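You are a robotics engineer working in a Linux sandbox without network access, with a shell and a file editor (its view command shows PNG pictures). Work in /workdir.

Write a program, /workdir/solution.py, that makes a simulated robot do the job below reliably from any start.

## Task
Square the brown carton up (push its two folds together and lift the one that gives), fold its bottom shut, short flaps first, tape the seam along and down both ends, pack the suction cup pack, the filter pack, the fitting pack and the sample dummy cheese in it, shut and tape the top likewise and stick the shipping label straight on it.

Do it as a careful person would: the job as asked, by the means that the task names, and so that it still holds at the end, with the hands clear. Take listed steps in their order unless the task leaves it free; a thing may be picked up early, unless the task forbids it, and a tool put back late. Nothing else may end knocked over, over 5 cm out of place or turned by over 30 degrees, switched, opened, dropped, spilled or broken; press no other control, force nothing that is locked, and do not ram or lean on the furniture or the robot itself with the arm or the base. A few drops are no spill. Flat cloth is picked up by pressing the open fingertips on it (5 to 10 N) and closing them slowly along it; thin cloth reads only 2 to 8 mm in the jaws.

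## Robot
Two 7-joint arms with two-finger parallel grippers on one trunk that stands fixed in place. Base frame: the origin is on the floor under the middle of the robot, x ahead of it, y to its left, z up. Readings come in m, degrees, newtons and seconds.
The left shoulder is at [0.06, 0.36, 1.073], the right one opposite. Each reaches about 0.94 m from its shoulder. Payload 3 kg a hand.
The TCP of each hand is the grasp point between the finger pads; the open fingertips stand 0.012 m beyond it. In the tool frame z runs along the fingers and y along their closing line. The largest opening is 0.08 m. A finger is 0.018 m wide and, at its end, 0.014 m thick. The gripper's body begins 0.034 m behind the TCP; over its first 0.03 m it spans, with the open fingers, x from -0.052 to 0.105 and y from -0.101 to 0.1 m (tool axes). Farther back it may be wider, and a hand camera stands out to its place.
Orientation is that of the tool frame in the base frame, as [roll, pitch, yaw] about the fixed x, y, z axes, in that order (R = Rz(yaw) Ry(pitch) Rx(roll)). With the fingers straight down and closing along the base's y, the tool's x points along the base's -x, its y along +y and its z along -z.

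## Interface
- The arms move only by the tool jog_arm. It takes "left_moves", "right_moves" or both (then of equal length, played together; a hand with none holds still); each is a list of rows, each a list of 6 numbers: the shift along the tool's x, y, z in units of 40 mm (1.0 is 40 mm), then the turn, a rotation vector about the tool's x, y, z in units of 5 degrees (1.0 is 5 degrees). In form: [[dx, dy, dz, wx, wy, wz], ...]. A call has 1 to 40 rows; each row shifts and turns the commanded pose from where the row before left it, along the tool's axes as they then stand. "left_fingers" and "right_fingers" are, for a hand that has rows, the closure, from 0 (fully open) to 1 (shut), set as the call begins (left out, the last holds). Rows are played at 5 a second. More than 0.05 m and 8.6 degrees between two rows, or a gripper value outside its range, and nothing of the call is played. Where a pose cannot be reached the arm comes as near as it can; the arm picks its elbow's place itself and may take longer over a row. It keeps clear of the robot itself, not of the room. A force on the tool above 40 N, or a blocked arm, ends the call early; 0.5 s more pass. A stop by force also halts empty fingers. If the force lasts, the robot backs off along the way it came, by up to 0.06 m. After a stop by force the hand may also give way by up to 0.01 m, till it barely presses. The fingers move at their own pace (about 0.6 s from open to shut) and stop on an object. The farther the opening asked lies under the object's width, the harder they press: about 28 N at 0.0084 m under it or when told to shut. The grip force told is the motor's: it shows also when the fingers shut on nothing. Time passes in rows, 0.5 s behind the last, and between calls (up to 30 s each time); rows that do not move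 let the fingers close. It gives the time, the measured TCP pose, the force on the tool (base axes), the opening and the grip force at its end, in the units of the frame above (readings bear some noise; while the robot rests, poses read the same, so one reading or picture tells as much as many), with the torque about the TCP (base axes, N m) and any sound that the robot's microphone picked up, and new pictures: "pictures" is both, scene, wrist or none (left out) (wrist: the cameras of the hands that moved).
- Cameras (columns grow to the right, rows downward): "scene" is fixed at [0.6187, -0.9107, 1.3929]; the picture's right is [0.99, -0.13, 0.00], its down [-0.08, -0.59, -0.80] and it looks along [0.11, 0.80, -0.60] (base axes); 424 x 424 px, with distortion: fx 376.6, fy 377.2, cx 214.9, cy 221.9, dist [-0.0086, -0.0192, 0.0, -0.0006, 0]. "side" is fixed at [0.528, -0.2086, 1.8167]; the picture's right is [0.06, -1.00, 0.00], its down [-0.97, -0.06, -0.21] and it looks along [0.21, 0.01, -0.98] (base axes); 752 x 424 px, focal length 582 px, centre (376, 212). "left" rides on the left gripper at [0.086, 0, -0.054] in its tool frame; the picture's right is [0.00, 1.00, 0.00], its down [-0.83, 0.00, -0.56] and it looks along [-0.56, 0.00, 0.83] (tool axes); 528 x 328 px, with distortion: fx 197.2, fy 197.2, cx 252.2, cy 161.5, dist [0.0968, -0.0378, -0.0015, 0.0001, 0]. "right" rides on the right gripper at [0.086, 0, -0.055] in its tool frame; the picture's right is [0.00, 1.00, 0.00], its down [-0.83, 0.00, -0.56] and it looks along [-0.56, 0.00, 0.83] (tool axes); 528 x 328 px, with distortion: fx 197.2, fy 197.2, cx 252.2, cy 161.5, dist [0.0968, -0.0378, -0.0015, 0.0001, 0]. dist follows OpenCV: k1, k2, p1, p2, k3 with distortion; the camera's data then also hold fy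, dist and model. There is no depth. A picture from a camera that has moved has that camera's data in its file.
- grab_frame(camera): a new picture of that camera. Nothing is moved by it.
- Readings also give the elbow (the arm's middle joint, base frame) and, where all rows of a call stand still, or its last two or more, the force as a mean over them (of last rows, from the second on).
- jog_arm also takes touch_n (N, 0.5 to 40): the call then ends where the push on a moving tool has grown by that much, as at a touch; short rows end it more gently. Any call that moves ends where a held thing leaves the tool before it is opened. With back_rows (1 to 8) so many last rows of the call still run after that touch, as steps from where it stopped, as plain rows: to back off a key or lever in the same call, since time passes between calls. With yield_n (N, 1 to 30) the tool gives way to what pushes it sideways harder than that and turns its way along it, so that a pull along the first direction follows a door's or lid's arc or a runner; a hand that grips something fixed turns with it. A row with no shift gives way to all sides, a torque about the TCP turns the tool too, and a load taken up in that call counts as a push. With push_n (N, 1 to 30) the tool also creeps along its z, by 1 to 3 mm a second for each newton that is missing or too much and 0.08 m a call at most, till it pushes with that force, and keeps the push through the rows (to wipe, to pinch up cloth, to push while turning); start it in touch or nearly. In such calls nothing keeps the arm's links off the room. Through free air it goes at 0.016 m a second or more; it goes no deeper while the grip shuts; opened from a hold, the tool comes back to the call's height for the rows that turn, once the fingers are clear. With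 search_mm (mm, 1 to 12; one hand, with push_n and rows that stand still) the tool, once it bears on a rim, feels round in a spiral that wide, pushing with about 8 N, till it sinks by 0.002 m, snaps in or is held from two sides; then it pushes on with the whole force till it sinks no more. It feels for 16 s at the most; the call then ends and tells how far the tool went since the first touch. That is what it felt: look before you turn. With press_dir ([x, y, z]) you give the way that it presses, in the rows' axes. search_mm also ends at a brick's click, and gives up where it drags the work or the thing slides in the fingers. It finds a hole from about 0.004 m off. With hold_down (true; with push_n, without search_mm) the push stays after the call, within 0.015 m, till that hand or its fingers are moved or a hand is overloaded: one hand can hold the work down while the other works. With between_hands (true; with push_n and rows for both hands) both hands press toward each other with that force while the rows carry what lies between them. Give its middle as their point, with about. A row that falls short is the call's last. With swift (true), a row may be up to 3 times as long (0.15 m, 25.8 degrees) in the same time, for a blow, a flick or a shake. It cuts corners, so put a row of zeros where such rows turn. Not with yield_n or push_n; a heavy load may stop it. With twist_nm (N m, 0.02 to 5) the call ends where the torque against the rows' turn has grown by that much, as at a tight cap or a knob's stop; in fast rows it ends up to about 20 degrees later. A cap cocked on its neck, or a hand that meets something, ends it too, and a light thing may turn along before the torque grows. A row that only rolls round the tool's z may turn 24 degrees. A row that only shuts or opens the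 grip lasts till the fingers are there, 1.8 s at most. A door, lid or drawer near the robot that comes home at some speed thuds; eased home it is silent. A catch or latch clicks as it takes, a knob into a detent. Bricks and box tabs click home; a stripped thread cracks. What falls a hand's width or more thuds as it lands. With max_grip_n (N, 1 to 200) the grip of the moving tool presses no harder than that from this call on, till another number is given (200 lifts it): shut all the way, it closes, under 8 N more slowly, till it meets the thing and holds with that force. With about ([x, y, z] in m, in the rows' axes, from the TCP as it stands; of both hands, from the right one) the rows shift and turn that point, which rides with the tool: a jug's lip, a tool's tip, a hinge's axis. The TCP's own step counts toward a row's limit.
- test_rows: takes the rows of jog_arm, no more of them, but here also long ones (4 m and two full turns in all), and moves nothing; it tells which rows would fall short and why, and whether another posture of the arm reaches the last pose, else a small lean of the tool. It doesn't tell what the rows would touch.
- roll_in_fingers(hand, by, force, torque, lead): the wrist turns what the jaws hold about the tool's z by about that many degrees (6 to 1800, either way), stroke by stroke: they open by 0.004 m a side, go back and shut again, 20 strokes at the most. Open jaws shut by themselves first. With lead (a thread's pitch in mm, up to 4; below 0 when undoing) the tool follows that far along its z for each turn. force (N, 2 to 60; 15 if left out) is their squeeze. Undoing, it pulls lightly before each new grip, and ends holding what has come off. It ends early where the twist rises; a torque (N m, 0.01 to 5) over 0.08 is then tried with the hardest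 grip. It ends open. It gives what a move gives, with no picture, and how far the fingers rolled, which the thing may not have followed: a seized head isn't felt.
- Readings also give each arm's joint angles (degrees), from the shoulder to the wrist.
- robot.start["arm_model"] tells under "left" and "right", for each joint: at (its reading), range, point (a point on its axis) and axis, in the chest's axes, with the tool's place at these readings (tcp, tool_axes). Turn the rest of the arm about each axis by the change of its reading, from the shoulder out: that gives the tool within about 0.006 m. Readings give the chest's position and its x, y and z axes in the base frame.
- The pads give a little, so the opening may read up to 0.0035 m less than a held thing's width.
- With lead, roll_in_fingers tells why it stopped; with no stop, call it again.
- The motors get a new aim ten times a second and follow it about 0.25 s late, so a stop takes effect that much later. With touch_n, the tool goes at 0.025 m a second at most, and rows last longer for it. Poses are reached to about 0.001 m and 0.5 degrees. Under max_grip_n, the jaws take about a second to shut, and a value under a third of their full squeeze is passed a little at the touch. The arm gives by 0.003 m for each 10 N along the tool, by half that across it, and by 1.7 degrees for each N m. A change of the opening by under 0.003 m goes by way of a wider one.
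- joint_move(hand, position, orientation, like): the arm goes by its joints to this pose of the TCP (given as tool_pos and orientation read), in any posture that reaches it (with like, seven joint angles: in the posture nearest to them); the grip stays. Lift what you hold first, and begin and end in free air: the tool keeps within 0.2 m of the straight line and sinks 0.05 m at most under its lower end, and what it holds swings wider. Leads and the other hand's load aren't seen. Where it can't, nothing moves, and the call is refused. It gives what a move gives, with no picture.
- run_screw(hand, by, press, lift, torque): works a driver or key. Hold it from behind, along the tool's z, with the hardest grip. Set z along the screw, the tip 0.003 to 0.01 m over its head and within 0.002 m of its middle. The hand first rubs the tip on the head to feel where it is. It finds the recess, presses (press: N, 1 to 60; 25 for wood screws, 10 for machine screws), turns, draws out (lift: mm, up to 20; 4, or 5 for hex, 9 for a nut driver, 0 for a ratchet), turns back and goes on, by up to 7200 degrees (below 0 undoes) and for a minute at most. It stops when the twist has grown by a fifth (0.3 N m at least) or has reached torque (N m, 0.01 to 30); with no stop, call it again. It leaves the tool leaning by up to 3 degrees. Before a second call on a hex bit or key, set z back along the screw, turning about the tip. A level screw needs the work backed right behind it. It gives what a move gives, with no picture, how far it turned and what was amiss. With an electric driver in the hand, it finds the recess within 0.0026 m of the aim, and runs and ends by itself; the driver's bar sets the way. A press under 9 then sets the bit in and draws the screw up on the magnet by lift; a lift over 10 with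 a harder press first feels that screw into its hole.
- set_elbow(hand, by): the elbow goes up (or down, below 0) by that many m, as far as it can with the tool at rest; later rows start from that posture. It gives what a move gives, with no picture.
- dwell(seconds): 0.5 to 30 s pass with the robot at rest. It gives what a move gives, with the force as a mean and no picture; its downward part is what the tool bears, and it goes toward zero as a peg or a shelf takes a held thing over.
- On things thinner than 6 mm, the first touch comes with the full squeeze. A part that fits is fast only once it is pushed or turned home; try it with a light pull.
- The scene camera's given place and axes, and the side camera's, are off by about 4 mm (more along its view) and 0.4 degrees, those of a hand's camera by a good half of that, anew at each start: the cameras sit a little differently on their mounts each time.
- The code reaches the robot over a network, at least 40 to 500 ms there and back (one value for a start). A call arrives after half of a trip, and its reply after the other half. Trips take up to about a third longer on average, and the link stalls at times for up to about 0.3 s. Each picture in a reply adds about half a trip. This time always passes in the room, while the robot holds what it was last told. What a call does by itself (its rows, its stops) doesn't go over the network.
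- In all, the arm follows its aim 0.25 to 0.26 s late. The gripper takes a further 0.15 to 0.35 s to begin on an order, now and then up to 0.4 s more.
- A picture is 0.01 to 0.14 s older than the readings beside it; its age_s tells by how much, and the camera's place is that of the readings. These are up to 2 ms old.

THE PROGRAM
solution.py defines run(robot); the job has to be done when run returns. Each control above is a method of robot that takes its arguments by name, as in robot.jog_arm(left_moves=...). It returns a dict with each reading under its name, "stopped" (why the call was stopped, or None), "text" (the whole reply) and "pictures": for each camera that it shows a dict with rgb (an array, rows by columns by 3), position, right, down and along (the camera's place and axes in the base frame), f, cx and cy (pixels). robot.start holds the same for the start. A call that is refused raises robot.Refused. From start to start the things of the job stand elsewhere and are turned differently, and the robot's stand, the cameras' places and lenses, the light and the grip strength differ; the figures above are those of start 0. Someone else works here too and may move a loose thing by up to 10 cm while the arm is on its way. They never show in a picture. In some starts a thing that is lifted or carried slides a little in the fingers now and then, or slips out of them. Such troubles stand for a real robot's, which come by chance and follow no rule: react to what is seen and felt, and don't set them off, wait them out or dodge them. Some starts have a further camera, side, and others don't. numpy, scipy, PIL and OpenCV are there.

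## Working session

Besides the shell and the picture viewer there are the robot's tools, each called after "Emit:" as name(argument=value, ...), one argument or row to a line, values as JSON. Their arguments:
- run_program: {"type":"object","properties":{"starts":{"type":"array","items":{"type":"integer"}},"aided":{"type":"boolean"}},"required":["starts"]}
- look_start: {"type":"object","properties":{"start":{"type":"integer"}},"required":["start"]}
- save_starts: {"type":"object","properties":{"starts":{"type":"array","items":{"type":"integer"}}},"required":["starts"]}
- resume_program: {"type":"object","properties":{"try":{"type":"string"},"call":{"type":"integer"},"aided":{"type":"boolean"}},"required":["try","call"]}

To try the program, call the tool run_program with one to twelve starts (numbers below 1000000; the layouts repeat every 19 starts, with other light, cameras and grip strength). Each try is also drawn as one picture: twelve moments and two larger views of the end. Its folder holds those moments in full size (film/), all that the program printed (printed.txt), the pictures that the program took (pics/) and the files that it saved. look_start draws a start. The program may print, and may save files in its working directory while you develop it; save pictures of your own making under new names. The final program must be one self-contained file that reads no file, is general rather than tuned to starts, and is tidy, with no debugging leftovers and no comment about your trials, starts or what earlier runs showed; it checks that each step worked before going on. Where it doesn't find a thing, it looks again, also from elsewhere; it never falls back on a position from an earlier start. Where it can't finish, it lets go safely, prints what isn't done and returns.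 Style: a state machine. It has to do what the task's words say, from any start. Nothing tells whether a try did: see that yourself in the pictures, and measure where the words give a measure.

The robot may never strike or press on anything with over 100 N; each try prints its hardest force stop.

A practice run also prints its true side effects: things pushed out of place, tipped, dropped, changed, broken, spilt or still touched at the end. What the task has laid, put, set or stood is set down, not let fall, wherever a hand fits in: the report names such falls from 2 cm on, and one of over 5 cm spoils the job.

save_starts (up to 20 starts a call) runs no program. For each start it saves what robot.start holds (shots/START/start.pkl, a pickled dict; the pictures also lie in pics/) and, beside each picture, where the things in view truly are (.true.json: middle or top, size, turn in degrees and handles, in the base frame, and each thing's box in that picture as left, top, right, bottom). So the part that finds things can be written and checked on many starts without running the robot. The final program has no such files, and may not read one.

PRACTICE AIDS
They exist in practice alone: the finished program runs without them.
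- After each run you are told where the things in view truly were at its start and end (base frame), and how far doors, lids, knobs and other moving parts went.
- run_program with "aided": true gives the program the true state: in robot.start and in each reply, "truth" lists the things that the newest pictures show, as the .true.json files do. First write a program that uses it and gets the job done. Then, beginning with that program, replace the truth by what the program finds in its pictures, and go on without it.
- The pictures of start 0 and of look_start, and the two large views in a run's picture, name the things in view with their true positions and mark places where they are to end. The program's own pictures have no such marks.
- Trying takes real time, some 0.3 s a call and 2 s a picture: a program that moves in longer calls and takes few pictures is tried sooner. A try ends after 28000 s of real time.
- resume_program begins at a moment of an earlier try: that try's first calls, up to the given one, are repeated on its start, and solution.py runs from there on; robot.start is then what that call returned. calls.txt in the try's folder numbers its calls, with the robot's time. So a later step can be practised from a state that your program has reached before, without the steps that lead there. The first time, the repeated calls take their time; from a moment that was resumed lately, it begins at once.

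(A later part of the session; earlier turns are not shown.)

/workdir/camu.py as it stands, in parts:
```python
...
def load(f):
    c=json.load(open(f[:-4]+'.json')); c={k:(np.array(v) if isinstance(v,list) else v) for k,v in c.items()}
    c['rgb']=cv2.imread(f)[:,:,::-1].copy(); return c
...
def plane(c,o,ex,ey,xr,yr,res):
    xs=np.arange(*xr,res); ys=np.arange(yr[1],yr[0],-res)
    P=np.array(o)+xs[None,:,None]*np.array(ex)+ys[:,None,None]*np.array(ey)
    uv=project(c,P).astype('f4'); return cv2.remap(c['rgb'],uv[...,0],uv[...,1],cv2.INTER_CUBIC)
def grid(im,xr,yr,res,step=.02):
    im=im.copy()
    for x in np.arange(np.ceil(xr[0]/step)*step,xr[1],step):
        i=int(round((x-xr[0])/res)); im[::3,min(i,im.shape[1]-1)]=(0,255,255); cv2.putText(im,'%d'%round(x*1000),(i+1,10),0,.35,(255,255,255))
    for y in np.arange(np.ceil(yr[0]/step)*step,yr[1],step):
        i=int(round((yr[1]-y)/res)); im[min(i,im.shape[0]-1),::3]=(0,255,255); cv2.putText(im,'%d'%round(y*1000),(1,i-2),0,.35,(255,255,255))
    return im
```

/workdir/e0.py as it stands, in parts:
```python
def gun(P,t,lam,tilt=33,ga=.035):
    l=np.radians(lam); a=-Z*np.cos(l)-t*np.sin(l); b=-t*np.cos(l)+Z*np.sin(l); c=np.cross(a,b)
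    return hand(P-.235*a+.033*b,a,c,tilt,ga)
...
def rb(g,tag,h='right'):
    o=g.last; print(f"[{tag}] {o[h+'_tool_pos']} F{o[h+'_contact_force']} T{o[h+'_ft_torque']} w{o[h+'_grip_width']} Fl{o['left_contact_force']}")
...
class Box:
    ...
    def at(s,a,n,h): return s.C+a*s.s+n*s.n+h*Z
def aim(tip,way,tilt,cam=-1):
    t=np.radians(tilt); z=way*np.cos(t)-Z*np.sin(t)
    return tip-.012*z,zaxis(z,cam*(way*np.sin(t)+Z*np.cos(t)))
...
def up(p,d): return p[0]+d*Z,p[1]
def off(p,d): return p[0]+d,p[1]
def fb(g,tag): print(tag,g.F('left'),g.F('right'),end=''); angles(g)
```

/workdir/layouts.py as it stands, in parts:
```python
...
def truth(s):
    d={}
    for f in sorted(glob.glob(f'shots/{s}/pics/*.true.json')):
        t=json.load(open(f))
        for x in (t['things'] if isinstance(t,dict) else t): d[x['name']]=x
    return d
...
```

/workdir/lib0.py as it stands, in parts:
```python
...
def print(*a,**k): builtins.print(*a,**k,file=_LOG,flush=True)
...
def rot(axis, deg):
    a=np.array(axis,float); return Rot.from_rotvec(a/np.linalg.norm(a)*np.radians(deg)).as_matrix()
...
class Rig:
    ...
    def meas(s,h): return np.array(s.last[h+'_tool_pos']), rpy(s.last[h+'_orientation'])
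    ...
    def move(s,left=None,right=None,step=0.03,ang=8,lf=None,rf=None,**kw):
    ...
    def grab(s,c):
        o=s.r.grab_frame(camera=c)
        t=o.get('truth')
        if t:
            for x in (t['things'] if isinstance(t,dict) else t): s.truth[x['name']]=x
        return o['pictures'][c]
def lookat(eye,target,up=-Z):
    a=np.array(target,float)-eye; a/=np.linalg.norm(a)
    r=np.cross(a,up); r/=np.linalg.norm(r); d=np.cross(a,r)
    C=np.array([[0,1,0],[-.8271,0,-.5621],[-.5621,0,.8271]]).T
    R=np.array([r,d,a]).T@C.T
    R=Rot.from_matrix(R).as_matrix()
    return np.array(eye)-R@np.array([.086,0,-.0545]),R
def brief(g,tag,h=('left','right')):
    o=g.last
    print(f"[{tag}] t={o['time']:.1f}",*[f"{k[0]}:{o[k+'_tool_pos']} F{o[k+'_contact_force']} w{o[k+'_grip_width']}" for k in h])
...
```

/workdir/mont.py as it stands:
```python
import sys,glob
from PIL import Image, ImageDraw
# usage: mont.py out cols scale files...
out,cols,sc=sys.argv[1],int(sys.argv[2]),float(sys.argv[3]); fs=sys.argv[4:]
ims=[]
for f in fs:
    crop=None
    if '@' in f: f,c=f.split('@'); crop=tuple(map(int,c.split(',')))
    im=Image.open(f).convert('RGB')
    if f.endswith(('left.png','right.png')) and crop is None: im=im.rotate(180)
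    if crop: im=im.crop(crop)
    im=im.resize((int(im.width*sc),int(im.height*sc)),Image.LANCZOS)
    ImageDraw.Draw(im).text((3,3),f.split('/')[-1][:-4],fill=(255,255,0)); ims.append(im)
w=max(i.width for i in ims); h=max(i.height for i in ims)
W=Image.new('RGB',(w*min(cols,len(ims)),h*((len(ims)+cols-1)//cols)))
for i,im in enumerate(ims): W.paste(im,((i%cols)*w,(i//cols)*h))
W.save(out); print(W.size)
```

Emit:
resume_program(
  try="021_start2",
  call=175,
  aided=true,
)

```text
start 2: the program ran to its end; ended at 340 s after 22 calls; force stops 0; side effects: sp carton back bottom is still touched; sp carton front bottom is still touched; sp gun is still touched; picture: runs/023_start2/film.png
truly, at the start (base frame, m): brown carton middle [0.665, -0.135, 0.742], turned -91.0 degrees; suction cup pack middle [0.629, 0.198, 0.758], turned 148.0 degrees; brown carton inside top [0.623, -0.134, 0.818], turned -91.0 degrees; filter pack middle [0.646, 0.057, 0.76], turned 95.0 degrees; fitting pack middle [0.74, 0.186, 0.754], turned 160.0 degrees; sample dummy cheese middle [0.776, 0.021, 0.758], turned -95.0 degrees; shipping label middle [0.87, 0.115, 0.815], turned -90.0 degrees; brown carton back bottom flap middle [0.576, -0.283, 0.751], turned to 0.0 degrees (shut 90.0, open 0.0); brown carton right bottom flap middle [0.579, -0.313, 0.744], turned to -0.0 degrees (shut 90.0, open 0.0); brown carton front bottom flap middle [0.579, -0.133, 0.742], turned to 0.0 degrees (shut 90.0, open 0.0); brown carton left bottom flap middle [0.584, -0.103, 0.748], turned to 0.0 degrees (shut 90.0, open 0.0); brown carton back wall middle [0.662, -0.285, 0.751], turned to 178.0 degrees (shut 90.0, open 0.0); brown carton right wall middle [0.662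, -0.315, 0.744], turned to 2.0 degrees (shut 90.0, open 0.0); brown carton left wall middle [0.666, -0.105, 0.748], turned to 2.0 degrees (shut 90.0, open 0.0); brown carton back top flap middle [0.749, -0.287, 0.751], turned to 0.0 degrees (shut 90.0, open 0.0); brown carton right top flap middle [0.744, -0.317, 0.744], turned to -0.0 degrees (shut 90.0, open 0.0)
truly, at the end (base frame, m): brown carton middle [0.695, -0.091, 0.864], turned 180.0 degrees; suction cup pack middle [0.629, 0.198, 0.758], turned 148.0 degrees; brown carton inside top [0.695, -0.168, 0.906], turned 180.0 degrees; filter pack middle [0.646, 0.057, 0.76], turned 95.0 degrees; fitting pack middle [0.74, 0.186, 0.754], turned 160.0 degrees; sample dummy cheese middle [0.776, 0.021, 0.758], turned -95.0 degrees; shipping label middle [0.87, 0.115, 0.815], turned -90.0 degrees; brown carton right bottom flap middle [0.623, -0.169, 0.908], turned to 90.0 degrees (shut 90.0, open 0.0); brown carton right wall middle [0.585, -0.167, 0.864], turned to 87.6 degrees (shut 90.0, open 0.0); blue tape gun middle [0.747, -0.167, 1.074], turned 4.0 degrees; brown carton back bottom flap middle [0.689, -0.206, 0.912], turned to 90.3 degrees (shut 90.0, open 0.0); brown carton front bottom flap middle [0.695, -0.129, 0.912], turned to 90.3 degrees (shut 90.0, open 0.0); brown carton back wall middle [0.688, -0.245, 0.864], turned to 92.4 degrees (shut 90.0, open 0.0); brown carton right top flap middle [0.585, -0.167, 0.781], turned to 0.1 degrees (shut 90.0, open 0.0); brown carton left bottom flap middle [0.76, -0.167, 0.908], turned to 90.0 degrees (shut 90.0, open 0.0); brown carton back top flap middle [0.688, -0.245, 0.778], turned to -0.0 degrees (shut 90.0, open 0.0)
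truly, parts that move: brown carton back bottom flap turns from 90 (shut) to 0 (open) degrees: 0 at the start, 0 to 90.3 on the way, 90.3 at the end; brown carton right bottom flap turns from 90 (shut) to 0 (open) degrees: -0 at the start, -0 to 90 on the way, 90 at the end; brown carton front bottom flap turns from 90 (shut) to 0 (open) degrees: 0 at the start, 0 to 90.3 on the way, 90.3 at the end; brown carton left bottom flap turns from 90 (shut) to 0 (open) degrees: 0 at the start, 0 to 90 on the way, 90 at the end; brown carton back wall turns from 90 (shut) to 0 (open) degrees: 178 at the start, 92.3 to 178 on the way, 92.4 at the end; brown carton right wall turns from 90 (shut) to 0 (open) degrees: 2 at the start, 2 to 87.7 on the way, 87.6 at the end; brown carton left wall turns from 90 (shut) to 0 (open) degrees: 2 at the start, 2 to 2 on the way, 2 at the end; brown carton back top flap turns from 90 (shut) to 0 (open) degrees: 0 at the start, -0.1 to 0 on the way, -0 at the end
```

```bash
cd /workdir; d=$(ls -d runs/*|tail -1); cat $d/log.txt; python mont.py v/a.png 3 1 $(ls $d/pics/*scene.png|tail -1) $(ls $d/pics/*left.png|tail -1) $(ls $d/pics/*side.png|tail -1)@200,0,620,424
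```

```text
{'name': 'blue tape gun', 'centre': [0.852, -0.166, 1.012], 'size': [0.307, 0.125, 0.058], 'yaw': 5.0, 'tilt': 91, 'foot_top_z': [0.849, 1.175], 'handles': [[0.816, -0.168, 1.1]]}
STOP stopped in row 10 (right hand): the force on the tool changed by as much as was asked; the
[touch] [0.8012, -0.1685, 1.0643] F[0.8, -0.3, -4.1] T[-0.02, -0.11, -0.01] w0.0219 Fl[-2.0, -0.9, 16.5]
[-0.0025 -0.0005 -0.0002]
   >> heard: rip
[push] [0.8, -0.1683, 1.0651] F[4.0, -0.6, -4.2] T[-0.14, -0.75, -0.07] w0.022 Fl[-1.9, 1.3, 16.7]
[push] [0.7988, -0.1679, 1.0652] F[4.6, -0.4, -4.2] T[-0.16, -0.82, -0.11] w0.022 Fl[-2.3, 0.3, 15.7]
[push] [0.7966, -0.1684, 1.0653] F[6.2, 0.3, -4.1] T[-0.06, -0.82, -0.03] w0.0225 Fl[-2.7, 1.2, 16.6]
{'name': 'blue tape gun', 'centre': [0.827, -0.167, 1.014], 'size': [0.307, 0.125, 0.058], 'yaw': 3.0, 'tilt': 91, 'foot_top_z': [0.849, 1.178], 'handles': [[0.788, -0.168, 1.1]]}
   >> heard: rip
[up] [0.7963, -0.1683, 1.0755] F[6.1, -0.6, -4.8] T[-0.02, -0.81, -0.11] w0.0225 Fl[-2.9, 0.0, 16.1]
[up] [0.7964, -0.1687, 1.0848] F[4.3, -0.5, -3.6] T[-0.07, -0.74, -0.08] w0.0225 Fl[-2.4, 0.9, 16.4]
[up] [0.7972, -0.1682, 1.0947] F[3.9, 0.1, -4.0] T[-0.06, -0.68, -0.07] w0.0225 Fl[-2.0, -0.1, 17.4]
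   >> heard: rip
[up] [0.7966, -0.1677, 1.1053] F[4.1, -0.1, -4.1] T[-0.09, -0.71, -0.08] w0.0222 Fl[-3.3, 0.3, 17.9]
[up] [0.7964, -0.1675, 1.1164] F[2.9, -0.1, -1.6] T[-0.02, -0.39, -0.03] w0.0221 Fl[-1.9, 1.0, 16.2]
[edge] [0.7961, -0.1676, 1.1213] F[1.3, 0.4, -2.3] T[0.0, -0.2, -0.01] w0.022 Fl[-2.1, 0.1, 16.4]
[edge] [0.793, -0.1671, 1.1263] F[0.6, 0.6, -2.1] T[0.0, -0.01, -0.02] w0.0219 Fl[-1.3, 0.0, 15.8]
[edge] [0.7891, -0.1672, 1.1271] F[-0.1, -0.4, -2.1] T[0.0, 0.13, 0.02] w0.0219 Fl[-1.5, -0.1, 18.3]
   >> heard: rip
[top] [0.7795, -0.1681, 1.1272] F[0.2, 1.2, 2.2] T[0.01, 0.0, 0.0] w0.0219 Fl[-0.6, -0.6, 16.1]
   >> heard: rip
[top] [0.7701, -0.1682, 1.127] F[0.1, -0.1, 4.4] T[-0.09, -0.09, 0.03] w0.0219 Fl[-0.4, 0.1, 16.7]
   >> heard: rip
[top] [0.7504, -0.168, 1.1273] F[0.1, 0.2, 3.5] T[-0.06, -0.11, 0.01] w0.0219 Fl[-0.7, -0.3, 16.0]
   >> heard: rip
[top] [0.7192, -0.1687, 1.1271] F[-0.7, 0.8, 0.3] T[-0.09, 0.07, -0.03] w0.0219 Fl[-2.1, 0.0, 17.1]
 [-2.1  0.  17.1] [-0.7  0.8  0.3]    truth [0.695, -0.091, 0.864] 180.0 90 bb=90 bt=0 bw=92 fb=90 lb=90 rb=90 rt=0 rw=88
{'name': 'blue tape gun', 'centre': [0.747, -0.167, 1.074], 'size': [0.307, 0.125, 0.058], 'yaw': 4.0, 'tilt': 91, 'foot_top_z': [0.911, 1.237], 'handles': [[0.712, -0.168, 1.162]]}
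['blue tape gun']
(1584, 424)
```

View /workdir/v/a.png

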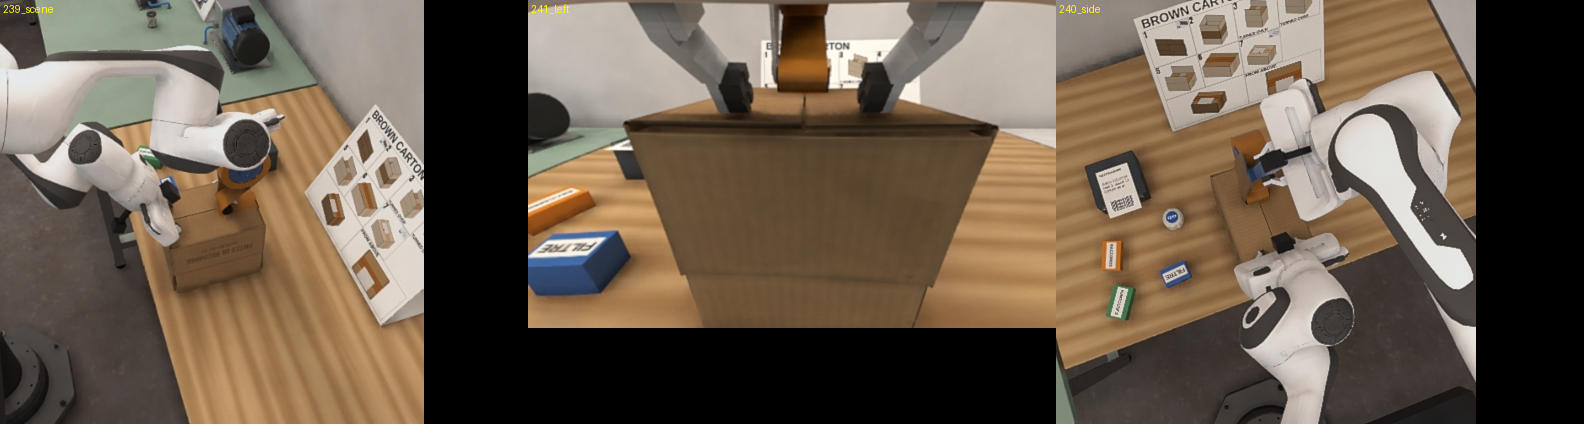

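```bash
cd /workdir; d=runs/023_start2; python mont.py v/a.png 2 4 $d/pics/239_scene.png@170,140,290,270 $d/pics/240_side.png@390,110,510,260; tail -5 $d/calls.txt; ls $d/film
```

```text
(960, 600)
193 335.4 s jog_arm
194 338.4 s jog_arm
195 338.6 s grab_frame
196 339.0 s grab_frame
197 339.4 s grab_frame
00_287s.png
01_305s.png
02_305s.png
03_306s.png
04_306s.png
05_314s.png
06_314s.png
07_331s.png
08_331s.png
09_339s.png
10_339s.png
11_340s.png
```

View /workdir/v/a.png

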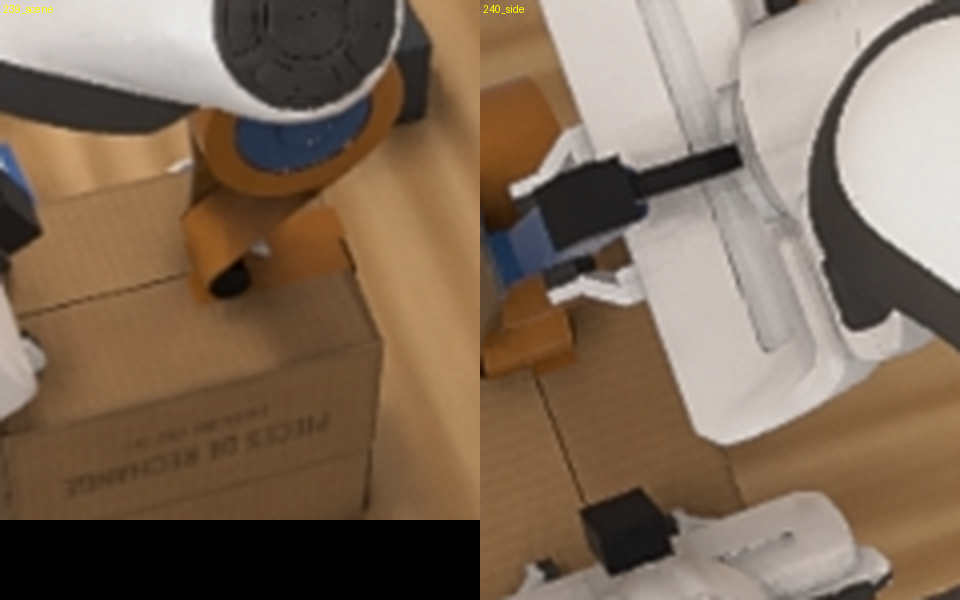

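```bash
cd /workdir; cat > e1.py <<'EOF'
def run(robot):
    g=Rig(robot); B=Box([.692,-.168],0,.912); t=-B.s; K=40; e=np.array([-.0025,0,0])
    def go(P,lam,tag,n=2): g.move(right=[gun(P+e,t,lam,K)]*n,step=.006,ang=3); rb(g,tag)
    p=g.meas('left'); g.move(left=up(p,.04)); fb(g,'lifted')
    H=aim(B.at(0.0,.058,.002),-B.n,55)
    g.move(left=[off(up(p,.06),.12*Y-.03*X),off(up(H,.05),.05*Y),up(H,.01)]); 
    g.move(left=[up(H,.01)]*8,push_n=14,press_dir=[float(x) for x in H[1].T@-Z],hold_down=True); brief(g,'held'); fb(g,'')
    for a in (0,-.04,-.08,-.1): go(B.at(a,0,.011),12+(.04-a)/.14*33,'top')
    g.grab('scene')
    E=B.at(-.109,0,.002)
    for b in (0,30,60,90): go(E+.010*(t*np.sin(np.radians(b))+Z*np.cos(np.radians(b))),48,'edge')
    for k in (1,2,4,6.5): go(E+.009*t-.01*k*Z,48,'down')
    g.grab('scene'); g.grab('left'); print(g.truth.get('blue tape gun'))
    P=E+.009*t-.065*Z
    for l in (42,36,30,24,18):
        f=np.radians(90-l); d=max(0,-.013*np.cos(f)+.024*np.sin(f)-.012)
        go(P+d*t,l,'cut%d'%l)
    g.grab('scene')
    for k in (1,2,4): go(P+(d+.01*k)*t,l,'away')
    fb(g,''); g.grab('side'); g.grab('left'); print(g.truth.get('blue tape gun')); print([k for k in g.truth if 'tape' in k])
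EOF
cat lib0.py e0.py e1.py > solution.py
```

```text
(no output)
```

Emit:
resume_program(
  try="023_start2",
  call=197,
  aided=true,
)

```text
start 2: the program ran to its end; ended at 390 s after 32 calls; force stops 1, the hardest at 42 N; side effects: sp carton front bottom is still touched; sp gun is still touched; picture: runs/024_start2/film.png
truly, at the start (base frame, m): brown carton middle [0.665, -0.135, 0.742], turned -91.0 degrees; suction cup pack middle [0.629, 0.198, 0.758], turned 148.0 degrees; brown carton inside top [0.623, -0.134, 0.818], turned -91.0 degrees; filter pack middle [0.646, 0.057, 0.76], turned 95.0 degrees; fitting pack middle [0.74, 0.186, 0.754], turned 160.0 degrees; sample dummy cheese middle [0.776, 0.021, 0.758], turned -95.0 degrees; shipping label middle [0.87, 0.115, 0.815], turned -90.0 degrees; brown carton back bottom flap middle [0.576, -0.283, 0.751], turned to 0.0 degrees (shut 90.0, open 0.0); brown carton right bottom flap middle [0.579, -0.313, 0.744], turned to -0.0 degrees (shut 90.0, open 0.0); brown carton front bottom flap middle [0.579, -0.133, 0.742], turned to 0.0 degrees (shut 90.0, open 0.0); brown carton left bottom flap middle [0.584, -0.103, 0.748], turned to 0.0 degrees (shut 90.0, open 0.0); brown carton back wall middle [0.662, -0.285, 0.751], turned to 178.0 degrees (shut 90.0, open 0.0); brown carton right wall middle [0.662, -0.315, 0.744], turned to 2.0 degrees (shut 90.0, open 0.0); brown carton left wall middle [0.666, -0.105, 0.748], turned to 2.0 degrees (shut 90.0, open 0.0); brown carton back top flap middle [0.749, -0.287, 0.751], turned to 0.0 degrees (shut 90.0, open 0.0); brown carton right top flap middle [0.744, -0.317, 0.744], turned to -0.0 degrees (shut 90.0, open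 0.0)
truly, at the end (base frame, m): brown carton middle [0.706, -0.09, 0.864], turned -174.0 degrees; suction cup pack middle [0.629, 0.198, 0.758], turned 148.0 degrees; brown carton inside top [0.713, -0.166, 0.906], turned -174.0 degrees; filter pack middle [0.646, 0.057, 0.76], turned 95.0 degrees; fitting pack middle [0.74, 0.186, 0.754], turned 160.0 degrees; sample dummy cheese middle [0.776, 0.021, 0.758], turned -95.0 degrees; shipping label middle [0.87, 0.115, 0.815], turned -90.0 degrees; brown carton front bottom flap middle [0.71, -0.128, 0.912], turned to 90.1 degrees (shut 90.0, open 0.0); blue tape gun middle [0.528, -0.168, 1.002], turned -1.0 degrees; brown carton right bottom flap middle [0.642, -0.175, 0.908], turned to 89.8 degrees (shut 90.0, open 0.0); brown carton left bottom flap middle [0.779, -0.159, 0.908], turned to 89.8 degrees (shut 90.0, open 0.0); brown carton back bottom flap middle [0.711, -0.205, 0.912], turned to 90.1 degrees (shut 90.0, open 0.0); brown carton right wall middle [0.604, -0.177, 0.864], turned to 87.6 degrees (shut 90.0, open 0.0); brown carton left wall middle [0.817, -0.157, 0.864], turned to 87.6 degrees (shut 90.0, open 0.0); brown carton front top flap middle [0.706, -0.09, 0.778], turned to -0.4 degrees (shut 90.0, open 0.0); brown carton back wall middle [0.715, -0.243, 0.864], turned to 92.4 degrees (shut 90.0, open 0.0)
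truly, parts that move: brown carton back bottom flap turns from 90 (shut) to 0 (open) degrees: 0 at the start, 0 to 90.3 on the way, 90.1 at the end; brown carton right bottom flap turns from 90 (shut) to 0 (open) degrees: -0 at the start, -0 to 90 on the way, 89.8 at the end; brown carton front bottom flap turns from 90 (shut) to 0 (open) degrees: 0 at the start, 0 to 90.3 on the way, 90.1 at the end; brown carton left bottom flap turns from 90 (shut) to 0 (open) degrees: 0 at the start, 0 to 90 on the way, 89.8 at the end; brown carton back wall turns from 90 (shut) to 0 (open) degrees: 178 at the start, 92.3 to 178 on the way, 92.4 at the end; brown carton right wall turns from 90 (shut) to 0 (open) degrees: 2 at the start, 2 to 87.7 on the way, 87.6 at the end; brown carton left wall turns from 90 (shut) to 0 (open) degrees: 2 at the start, 2 to 87.6 on the way, 87.6 at the end; brown carton back top flap turns from 90 (shut) to 0 (open) degrees: 0 at the start, -0.3 to 0 on the way, -0.3 at the end
```

```bash
cd /workdir; d=$(ls -d runs/*|tail -1); cat $d/log.txt; python mont.py v/a.png 4 2 $(ls $d/pics/*scene.png|tail -4|sed 's/$/@100,120,300,320/')
```

```text
lifted [-0.1  0.6 -0.3] [0.4 0.6 0.3]    truth [0.695, -0.091, 0.864] 180.0 90 bb=90 bt=0 bw=92 fb=90 lb=90 rb=90 rt=0 rw=88
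[held] t=348.2 l:[0.6929, -0.101, 0.9286] F[-1.7, 1.5, 13.5] w0.0561 r:[0.7199, -0.169, 1.1273] F[0.3, -0.1, -1.4] w0.0219
 [-1.7  1.5 13.5] [ 0.3 -0.1 -1.4]    truth [0.696, -0.098, 0.864] 179.0 90 bb=90 bw=92 fb=90 ft=-3 lb=90 lw=88 rb=90 rw=88
   >> heard: rip, rip
[top] [0.6476, -0.1678, 1.1224] F[0.7, 0.0, 1.6] T[-0.04, -0.19, -0.02] w0.0219 Fl[-1.6, 0.7, 13.2]
   >> heard: rip, rip
[top] [0.5752, -0.1678, 1.1116] F[-0.2, 0.0, 2.6] T[-0.1, -0.42, 0.02] w0.0219 Fl[-1.3, 1.9, 12.9]
   >> heard: rip
[top] [0.505, -0.1681, 1.0971] F[0.6, -0.5, 1.1] T[-0.05, -0.26, 0.0] w0.0219 Fl[-0.7, 2.2, 14.1]
   >> heard: rip
[top] [0.4716, -0.1679, 1.088] F[-0.1, 0.2, 0.9] T[-0.08, -0.25, -0.02] w0.0219 Fl[-1.8, 1.4, 14.2]
[edge] [0.4544, -0.1675, 1.0814] F[-0.2, 0.6, -4.3] T[-0.02, 0.3, -0.01] w0.0219 Fl[-1.0, 1.1, 12.9]
[edge] [0.4494, -0.1675, 1.0796] F[0.3, -0.5, -4.9] T[-0.02, 0.32, -0.01] w0.0219 Fl[-0.8, 1.7, 13.7]
[edge] [0.4459, -0.1673, 1.077] F[0.2, -0.6, -4.5] T[-0.04, 0.32, 0.02] w0.0219 Fl[-1.1, 1.2, 13.2]
[edge] [0.444, -0.1674, 1.0718] F[0.6, 0.1, -4.6] T[-0.02, 0.34, -0.03] w0.0219 Fl[0.1, 1.5, 13.0]
   >> heard: rip
[down] [0.4443, -0.1669, 1.0635] F[-3.9, 0.0, 1.7] T[-0.09, 0.15, -0.03] w0.0219 Fl[-1.3, 1.0, 14.1]
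[down] [0.4415, -0.1674, 1.0595] F[-14.5, 2.6, 17.0] T[-0.22, -0.44, -0.03] w0.022 Fl[2.5, -0.8, 13.4]
   >> stops so far: 1, the hardest at 42 N
STOP stopped in row 5 (right hand): the force on the tool passed its limit at 42 N (the reading
[down] [0.441, -0.168, 1.044] F[0.0, -0.1, -2.4] T[0.03, 0.31, 0.01] w0.0222 Fl[0.5, 1.4, 3.5]
   >> stops so far: 1, the hardest at 42 N
[down] [0.4448, -0.1684, 1.0086] F[0.6, 0.8, -4.2] T[-0.01, 0.32, -0.02] w0.0222 Fl[-1.1, -0.3, 2.9]
{'name': 'blue tape gun', 'centre': [0.498, -0.168, 0.983], 'size': [0.307, 0.125, 0.058], 'yaw': 0.0, 'tilt': 90, 'foot_top_z': [0.834, 1.133], 'handles': [[0.418, -0.167, 1.033]]}
   >> stops so far: 1, the hardest at 42 N
[cut42] [0.4628, -0.1693, 1.0196] F[0.1, 0.8, -3.5] T[0.0, 0.35, 0.0] w0.0222 Fl[-1.6, 0.0, 4.0]
   >> stops so far: 1, the hardest at 42 N
[cut36] [0.4802, -0.1692, 1.0306] F[-0.6, 0.5, -3.5] T[-0.01, 0.26, 0.0] w0.022 Fl[-0.9, 0.4, 2.6]
   >> stops so far: 1, the hardest at 42 N
[cut30] [0.4985, -0.1684, 1.0386] F[0.4, -0.3, -3.8] T[-0.01, 0.24, -0.02] w0.022 Fl[-1.6, -0.2, 3.2]
   >> stops so far: 1, the hardest at 42 N
[cut24] [0.5154, -0.1679, 1.0467] F[-3.5, 1.0, -1.6] T[0.01, 0.38, -0.02] w0.022 Fl[1.6, -0.7, 2.3]
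   >> stops so far: 1, the hardest at 42 N
[cut18] [0.5325, -0.1684, 1.0521] F[-3.1, 0.6, -0.1] T[0.03, 0.44, 0.03] w0.022 Fl[1.3, -0.4, 2.7]
   >> stops so far: 1, the hardest at 42 N
[away] [0.5242, -0.1685, 1.0499] F[-0.4, 0.2, -3.8] T[-0.02, 0.18, -0.01] w0.022 Fl[1.5, 1.8, 3.3]
   >> stops so far: 1, the hardest at 42 N
[away] [0.5137, -0.1686, 1.0492] F[1.0, -0.4, -4.2] T[-0.03, 0.19, -0.01] w0.022 Fl[0.5, 0.3, 3.6]
   >> stops so far: 1, the hardest at 42 N
[away] [0.4937, -0.1687, 1.0503] F[-0.3, 0.0, -4.0] T[0.01, 0.18, 0.01] w0.022 Fl[-0.1, 0.9, 3.2]
 [-0.1  0.9  3.2] [-0.3  0.  -4. ]    truth [0.706, -0.09, 0.864] -174.0 90 bb=90 bw=92 fb=90 ft=0 lb=90 lw=88 rb=90 rw=88
{'name': 'blue tape gun', 'centre': [0.528, -0.168, 1.002], 'size': [0.307, 0.125, 0.058], 'yaw': -1.0, 'tilt': 90, 'foot_top_z': [0.836, 1.167], 'handles': [[0.483, -0.168, 1.085]]}
['blue tape gun']
(1600, 400)
```

View /workdir/v/a.png

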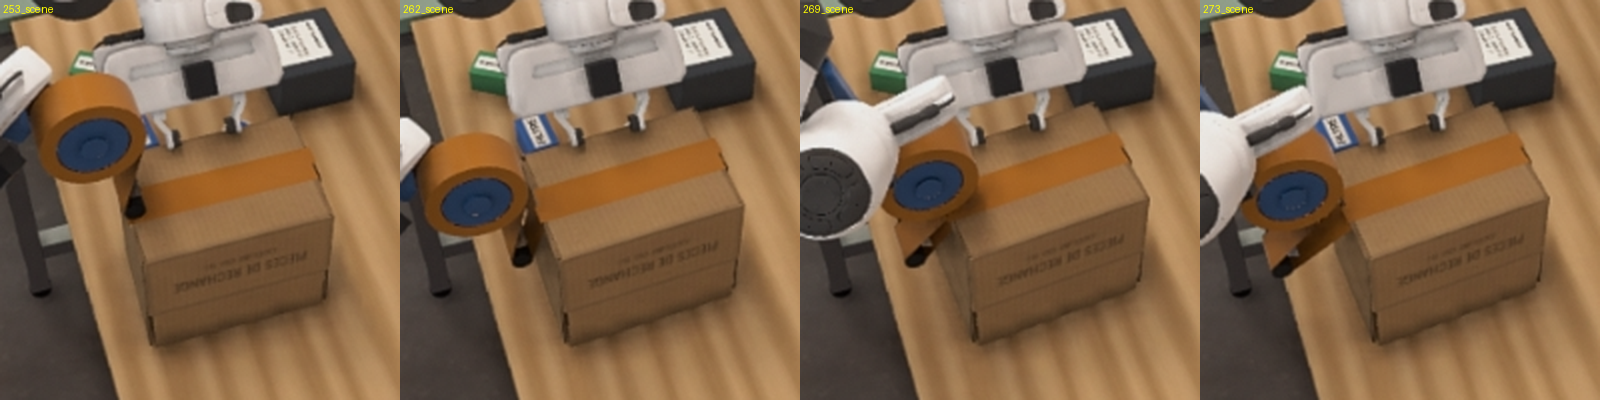

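```bash
cd /workdir; ls v | head -80; ls runs/012_start2/pics runs/013_start2/pics runs/006_start2/pics| grep png | tr '\n' ' '
```

```text
a.png
b.png
m0.png
m1.png
m2.png
000_left.png 000_right.png 000_scene.png 000_side.png 002_right.png 002_scene.png 003_scene.png 005_scene.png 007_scene.png 009_scene.png 011_scene.png 013_scene.png 015_scene.png 017_scene.png 019_scene.png 020_side.png 021_left.png 022_right.png 024_scene.png 026_scene.png 028_scene.png 031_scene.png 130_scene.png 131_scene.png 133_scene.png 135_scene.png 137_scene.png 140_scene.png 143_scene.png 145_scene.png 147_scene.png 149_scene.png 151_scene.png 153_scene.png 155_scene.png 157_scene.png 162_scene.png 165_scene.png 000_left.png 000_right.png 000_scene.png 000_side.png 002_right.png 008_scene.png 013_left.png 015_scene.png 017_left.png 018_scene.png 
```

```bash
cd /workdir; cat > e1.py <<'EOF'
def run(robot):
    g=Rig(robot); H=np.array([.655,-.62,.769]); a=rot(Z,10)@X; b=np.cross(Z,a)
    N=H+.222*a-.015*b
    for eye,upv in ((N+.15*Z,X),(N+.11*Z+.10*b,Z),(N+.10*Z-.10*a+.06*b,Z),(N+.11*Z-.1*b,Z)):
        if upv is X: P=lookat(eye,N,-X)
        else: P=lookat(eye,N,-Z)
        print(P)
        g.move(right=[up(P,.05),P]); rb(g,'at'); g.grab('right'); g.move(right=up(P,.08))
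    print(g.truth.get('blue tape gun'))
EOF
cat lib0.py e0.py e1.py > solution.py
```

```text
(no output)
```

Emit:
run_program(
  starts=[2],
  aided=true,
)

```text
start 2: the program ran to its end; ended at 16 s after 12 calls; force stops 0; side effects: none; picture: runs/025_start2/film.png
truly, at the start (base frame, m): brown carton middle [0.665, -0.135, 0.742], turned -91.0 degrees; suction cup pack middle [0.629, 0.198, 0.758], turned 148.0 degrees; brown carton inside top [0.623, -0.134, 0.818], turned -91.0 degrees; filter pack middle [0.646, 0.057, 0.76], turned 95.0 degrees; fitting pack middle [0.74, 0.186, 0.754], turned 160.0 degrees; sample dummy cheese middle [0.776, 0.021, 0.758], turned -95.0 degrees; shipping label middle [0.87, 0.115, 0.815], turned -90.0 degrees; brown carton back bottom flap middle [0.576, -0.283, 0.751], turned to 0.0 degrees (shut 90.0, open 0.0); brown carton right bottom flap middle [0.579, -0.313, 0.744], turned to -0.0 degrees (shut 90.0, open 0.0); brown carton front bottom flap middle [0.579, -0.133, 0.742], turned to 0.0 degrees (shut 90.0, open 0.0); brown carton left bottom flap middle [0.584, -0.103, 0.748], turned to 0.0 degrees (shut 90.0, open 0.0); brown carton back wall middle [0.662, -0.285, 0.751], turned to 178.0 degrees (shut 90.0, open 0.0); brown carton right wall middle [0.662, -0.315, 0.744], turned to 2.0 degrees (shut 90.0, open 0.0); brown carton left wall middle [0.666, -0.105, 0.748], turned to 2.0 degrees (shut 90.0, open 0.0); brown carton back top flap middle [0.749, -0.287, 0.751], turned to 0.0 degrees (shut 90.0, open 0.0); brown carton right top flap middle [0.744, -0.317, 0.744], turned to -0.0 degrees (shut 90.0, open 0.0)
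truly, at the end (base frame, m): brown carton middle [0.665, -0.135, 0.742], turned -91.0 degrees; suction cup pack middle [0.629, 0.198, 0.758], turned 148.0 degrees; brown carton inside top [0.623, -0.134, 0.818], turned -91.0 degrees; filter pack middle [0.646, 0.057, 0.76], turned 95.0 degrees; fitting pack middle [0.74, 0.186, 0.754], turned 160.0 degrees; sample dummy cheese middle [0.776, 0.021, 0.758], turned -95.0 degrees; shipping label middle [0.87, 0.115, 0.815], turned -90.0 degrees; blue tape gun middle [0.744, -0.586, 0.769], turned 10.0 degrees; brown carton right top flap middle [0.744, -0.317, 0.744], turned to -0.0 degrees (shut 90.0, open 0.0); brown carton back top flap middle [0.749, -0.287, 0.751], turned to 0.0 degrees (shut 90.0, open 0.0); small round dummy cheese middle [0.801, -0.932, 0.771], turned 153.0 degrees; brown carton right wall middle [0.662, -0.315, 0.744], turned to 2.0 degrees (shut 90.0, open 0.0); small round dummy cheese middle [0.718, -0.932, 0.771], turned -69.0 degrees; brown carton back wall middle [0.662, -0.285, 0.751], turned to 178.0 degrees (shut 90.0, open 0.0); leaflet middle [1.089, -0.26, 0.873], turned -90.0 degrees; brown carton right bottom flap middle [0.579, -0.313, 0.744], turned to -0.0 degrees (shut 90.0, open 0.0)
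truly, parts that move: brown carton back bottom flap turns from 90 (shut) to 0 (open) degrees: 0 at the start, 0 to 0 on the way, 0 at the end; brown carton right bottom flap turns from 90 (shut) to 0 (open) degrees: -0 at the start, -0 to -0 on the way, -0 at the end; brown carton front bottom flap turns from 90 (shut) to 0 (open) degrees: 0 at the start, 0 to 0 on the way, 0 at the end; brown carton left bottom flap turns from 90 (shut) to 0 (open) degrees: 0 at the start, 0 to 0 on the way, 0 at the end; brown carton back wall turns from 90 (shut) to 0 (open) degrees: 178 at the start, 178 to 178 on the way, 178 at the end; brown carton right wall turns from 90 (shut) to 0 (open) degrees: 2 at the start, 2 to 2 on the way, 2 at the end; brown carton left wall turns from 90 (shut) to 0 (open) degrees: 2 at the start, 2 to 2 on the way, 2 at the end; brown carton back top flap turns from 90 (shut) to 0 (open) degrees: 0 at the start, 0 to 0 on the way, 0 at the end
```

```bash
cd /workdir; d=$(ls -d runs/*|tail -1); cat $d/log.txt; python mont.py v/a.png 2 3 $(ls $d/pics/*right.png|tail -4|sed 's/$/@130,60,380,260/')
```

```text
(array([ 0.9167, -0.5962,  0.8256]), array([[-0.8271,  0.    , -0.5621],
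       [ 0.    ,  1.    ,  0.    ],
       [ 0.5621,  0.    , -0.8271]]))
   >> right hand out of reach, approached as far as the arm can: row 14 (row 14: the arm is stretched; short by 0.029 m and 2.0 degrees)
[at] [0.7692, -0.4719, 0.9393] F[-0.2, -0.9, -0.3] T[-0.02, 0.01, -0.04] w0.0801 Fl[-0.4, -0.6, -0.1]
   >> right hand out of reach, approached as far as the arm can: row 1 (row 1: the arm is stretched; short by 0.027 m and 2.0 degrees)
(array([ 0.875 , -0.5891,  0.8371]), array([[-0.1719,  0.9848,  0.0244],
       [ 0.975 ,  0.1736, -0.1383],
       [-0.1404, -0.    , -0.9901]]))
   >> right hand out of reach, approached as far as the arm can: row 2 (row 2: the arm is stretched; short by 0.009 m and 4.0 degrees)
[at] [0.7804, -0.4877, 0.9319] F[-0.1, -0.3, -0.4] T[0.03, -0.01, 0.02] w0.0801 Fl[0.9, -0.5, -0.1]
   >> right hand out of reach, approached as far as the arm can: row 2 (row 2: the arm is stretched; short by 0.015 m and 7.0 degrees)
(array([ 0.8582, -0.5893,  0.8389]), array([[-0.9012,  0.3578,  0.2446],
       [ 0.3453,  0.9338, -0.0937],
       [-0.262 , -0.    , -0.9651]]))
[at] [0.8587, -0.5888, 0.8408] F[-0.4, -0.7, 0.3] T[-0.01, -0.02, -0.03] w0.0801 Fl[-0.1, -0.1, -0.3]
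(array([ 0.8775, -0.6033,  0.8371]), array([[ 0.1719, -0.9848, -0.0244],
       [-0.975 , -0.1736,  0.1383],
       [-0.1404, -0.    , -0.9901]]))
   >> right hand out of reach, approached as far as the arm can: row 6 (row 6: the arm is stretched; short by 0.002 m and 3.0 degrees)
[at] [0.8638, -0.5938, 0.9081] F[0.7, 1.6, 1.0] T[0.02, -0.03, 0.02] w0.0801 Fl[0.2, -0.9, 0.2]
   >> right hand out of reach, approached as far as the arm can: row 1 (row 1: the arm is stretched; short by 0.003 m and 6.0 degrees)
{'name': 'blue tape gun', 'centre': [0.744, -0.586, 0.769], 'size': [0.307, 0.125, 0.058], 'yaw': 10.0, 'tilt': 0, 'foot_top_z': [0.74, 0.798], 'handles': [[0.655, -0.62, 0.769]]}
(1500, 1200)
```

View /workdir/v/a.png

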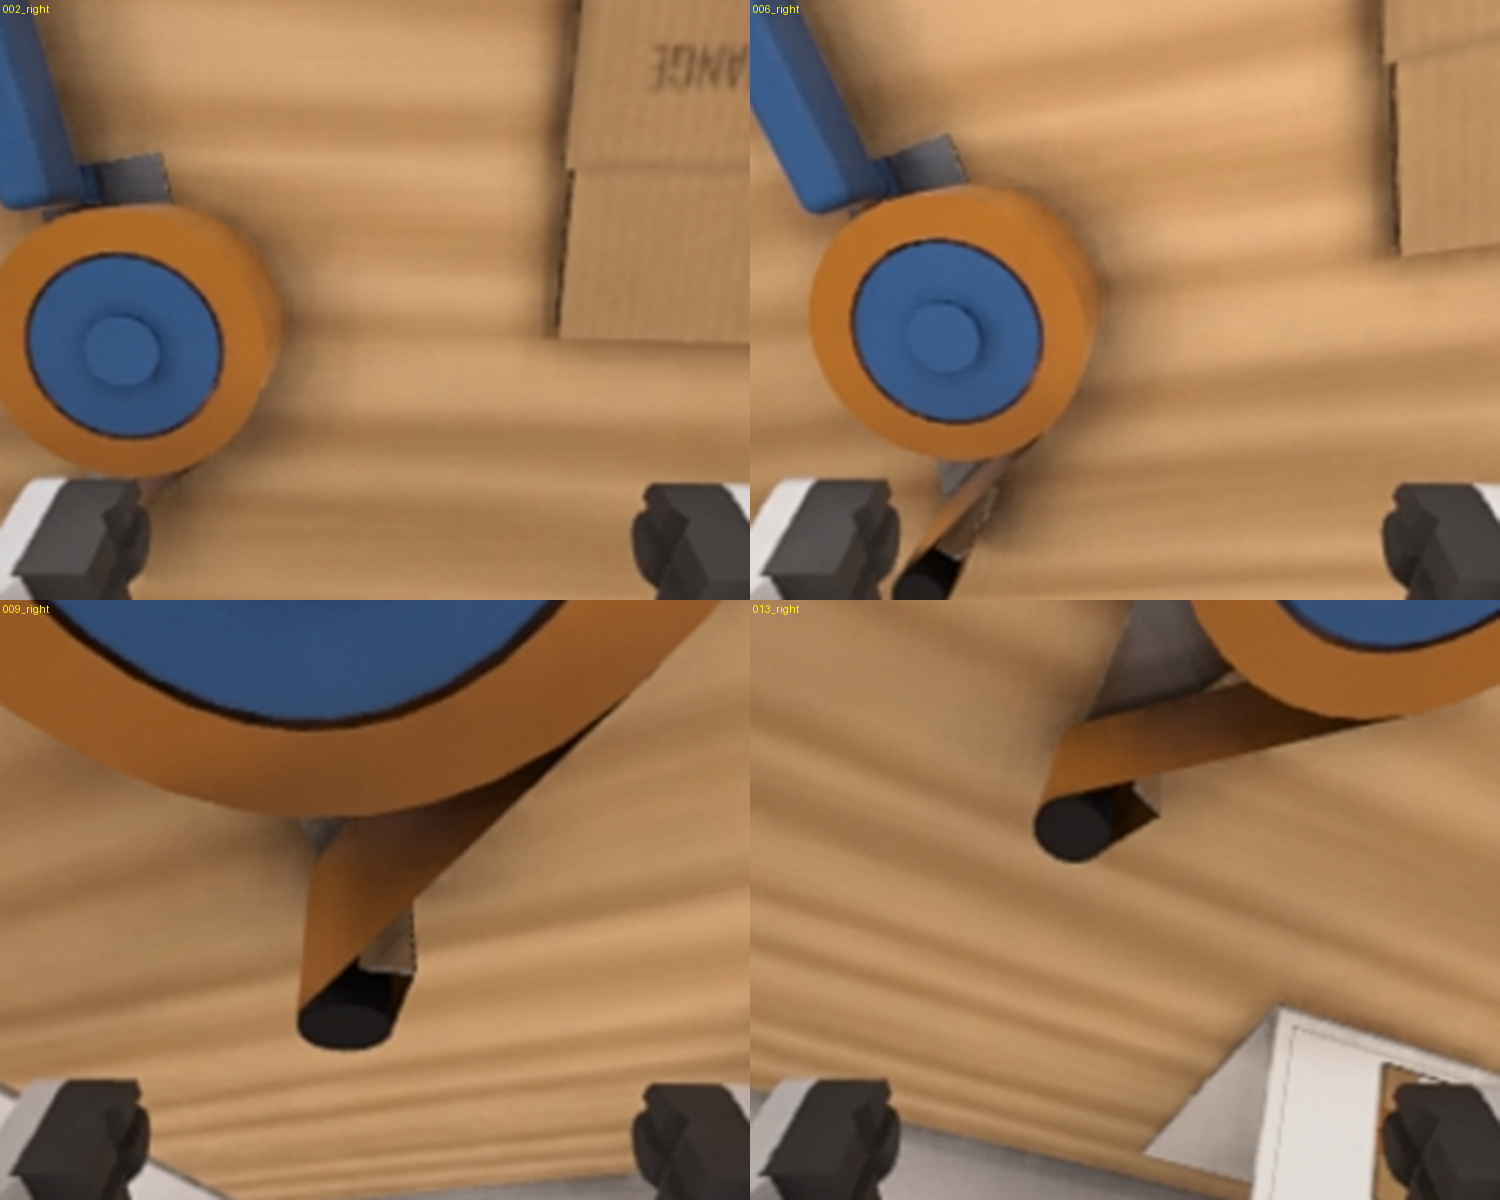

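```bash
cd /workdir; cat > /tmp/r.py <<'EOF'
import sys; sys.path.insert(0,'/workdir')
from camu import *
from PIL import Image
H=np.array([.655,-.62,.769]); a=np.array([np.cos(np.radians(10)),np.sin(np.radians(10)),0]); b=np.cross([0,0,1],a)
out=[]
for f in ('013','009'):
    c=load(f'runs/025_start2/pics/{f}_right.png')
    xr=(.17,.26); yr=(-.06,.03); res=.00016
    out.append(grid(plane(c,H+[0,0,.026],a,b,xr,yr,res),xr,yr,res,.01))
    print(c['position'], (c['position']-H)@a,(c['position']-H)@b)
Image.fromarray(np.hstack(out)).save('v/a.png')
EOF
python /tmp/r.py
```

```text
[ 0.777  -0.6233  0.9503] 0.11957350688118852 -0.024434943260305757
[ 0.7683 -0.554   0.8711] 0.12303949814230052 0.04532297316914248
```

View /workdir/v/a.png

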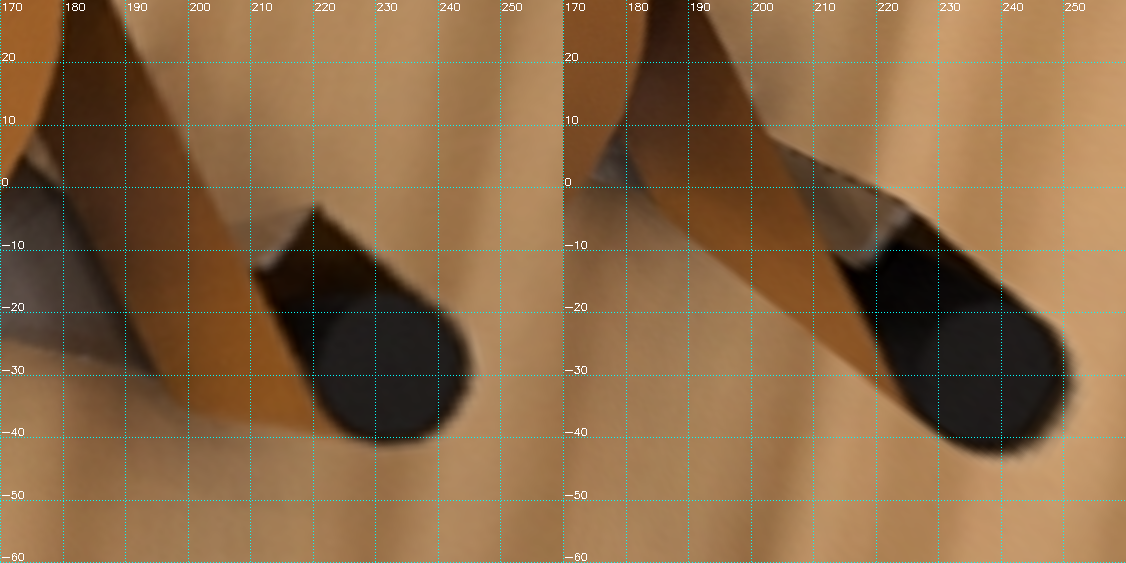

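```bash
cd /workdir; sed -n '198,216p' runs/024_start2/calls.txt | tr '\n' ';'; cat > e1.py <<'EOF'
def run(robot):
    g=Rig(robot); B=Box([.692,-.168],0,.912); t=-B.s; K=40; e=np.array([-.0025,0,0]); L=55
    def go(P,lam,tag,n=2,**k): g.move(right=[gun(P+e,t,lam,K)]*n,step=.006,ang=3,**k); rb(g,tag)
    rb(g,'start')
    E=B.at(-.109,0,.002)
    go(E+.013*Z,L,'lean')
    for b in (45,90): go(E+.016*(t*np.sin(np.radians(b))+Z*np.cos(np.radians(b))),L,'edge')
    for k in (.5,1,1.5,2,3,4,6): go(E+.016*t-.01*k*Z,L,'down%g'%k,touch_n=8)
    g.grab('scene')
    go(E-.06*Z,L,'touch',touch_n=2); p=g.meas('right')[0]-gun(E-.06*Z+e,t,L,K)[0]; print(p); x=p[0]+.001
    for k in (6,5,4,3,2,1,2,3,4,5,6): go(E+x*X-.01*k*Z,L,'roll%g'%k,touch_n=8)
    g.grab('scene')
EOF
cat lib0.py e0.py e1.py > solution.py
```

```text
198 340.4 s jog_arm;199 340.7 s grab_frame;200 345.7 s jog_arm;201 348.2 s jog_arm;202 348.4 s grab_frame;203 352.1 s jog_arm;204 355.7 s jog_arm;205 359.1 s jog_arm;206 361.3 s jog_arm;207 361.5 s grab_frame;208 363.4 s jog_arm;209 364.6 s jog_arm;210 365.8 s jog_arm;211 367.0 s jog_arm;212 368.4 s jog_arm;213 369.7 s jog_arm;214 371.5 s jog_arm;215 373.9 s jog_arm;216 374.1 s grab_frame;
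```

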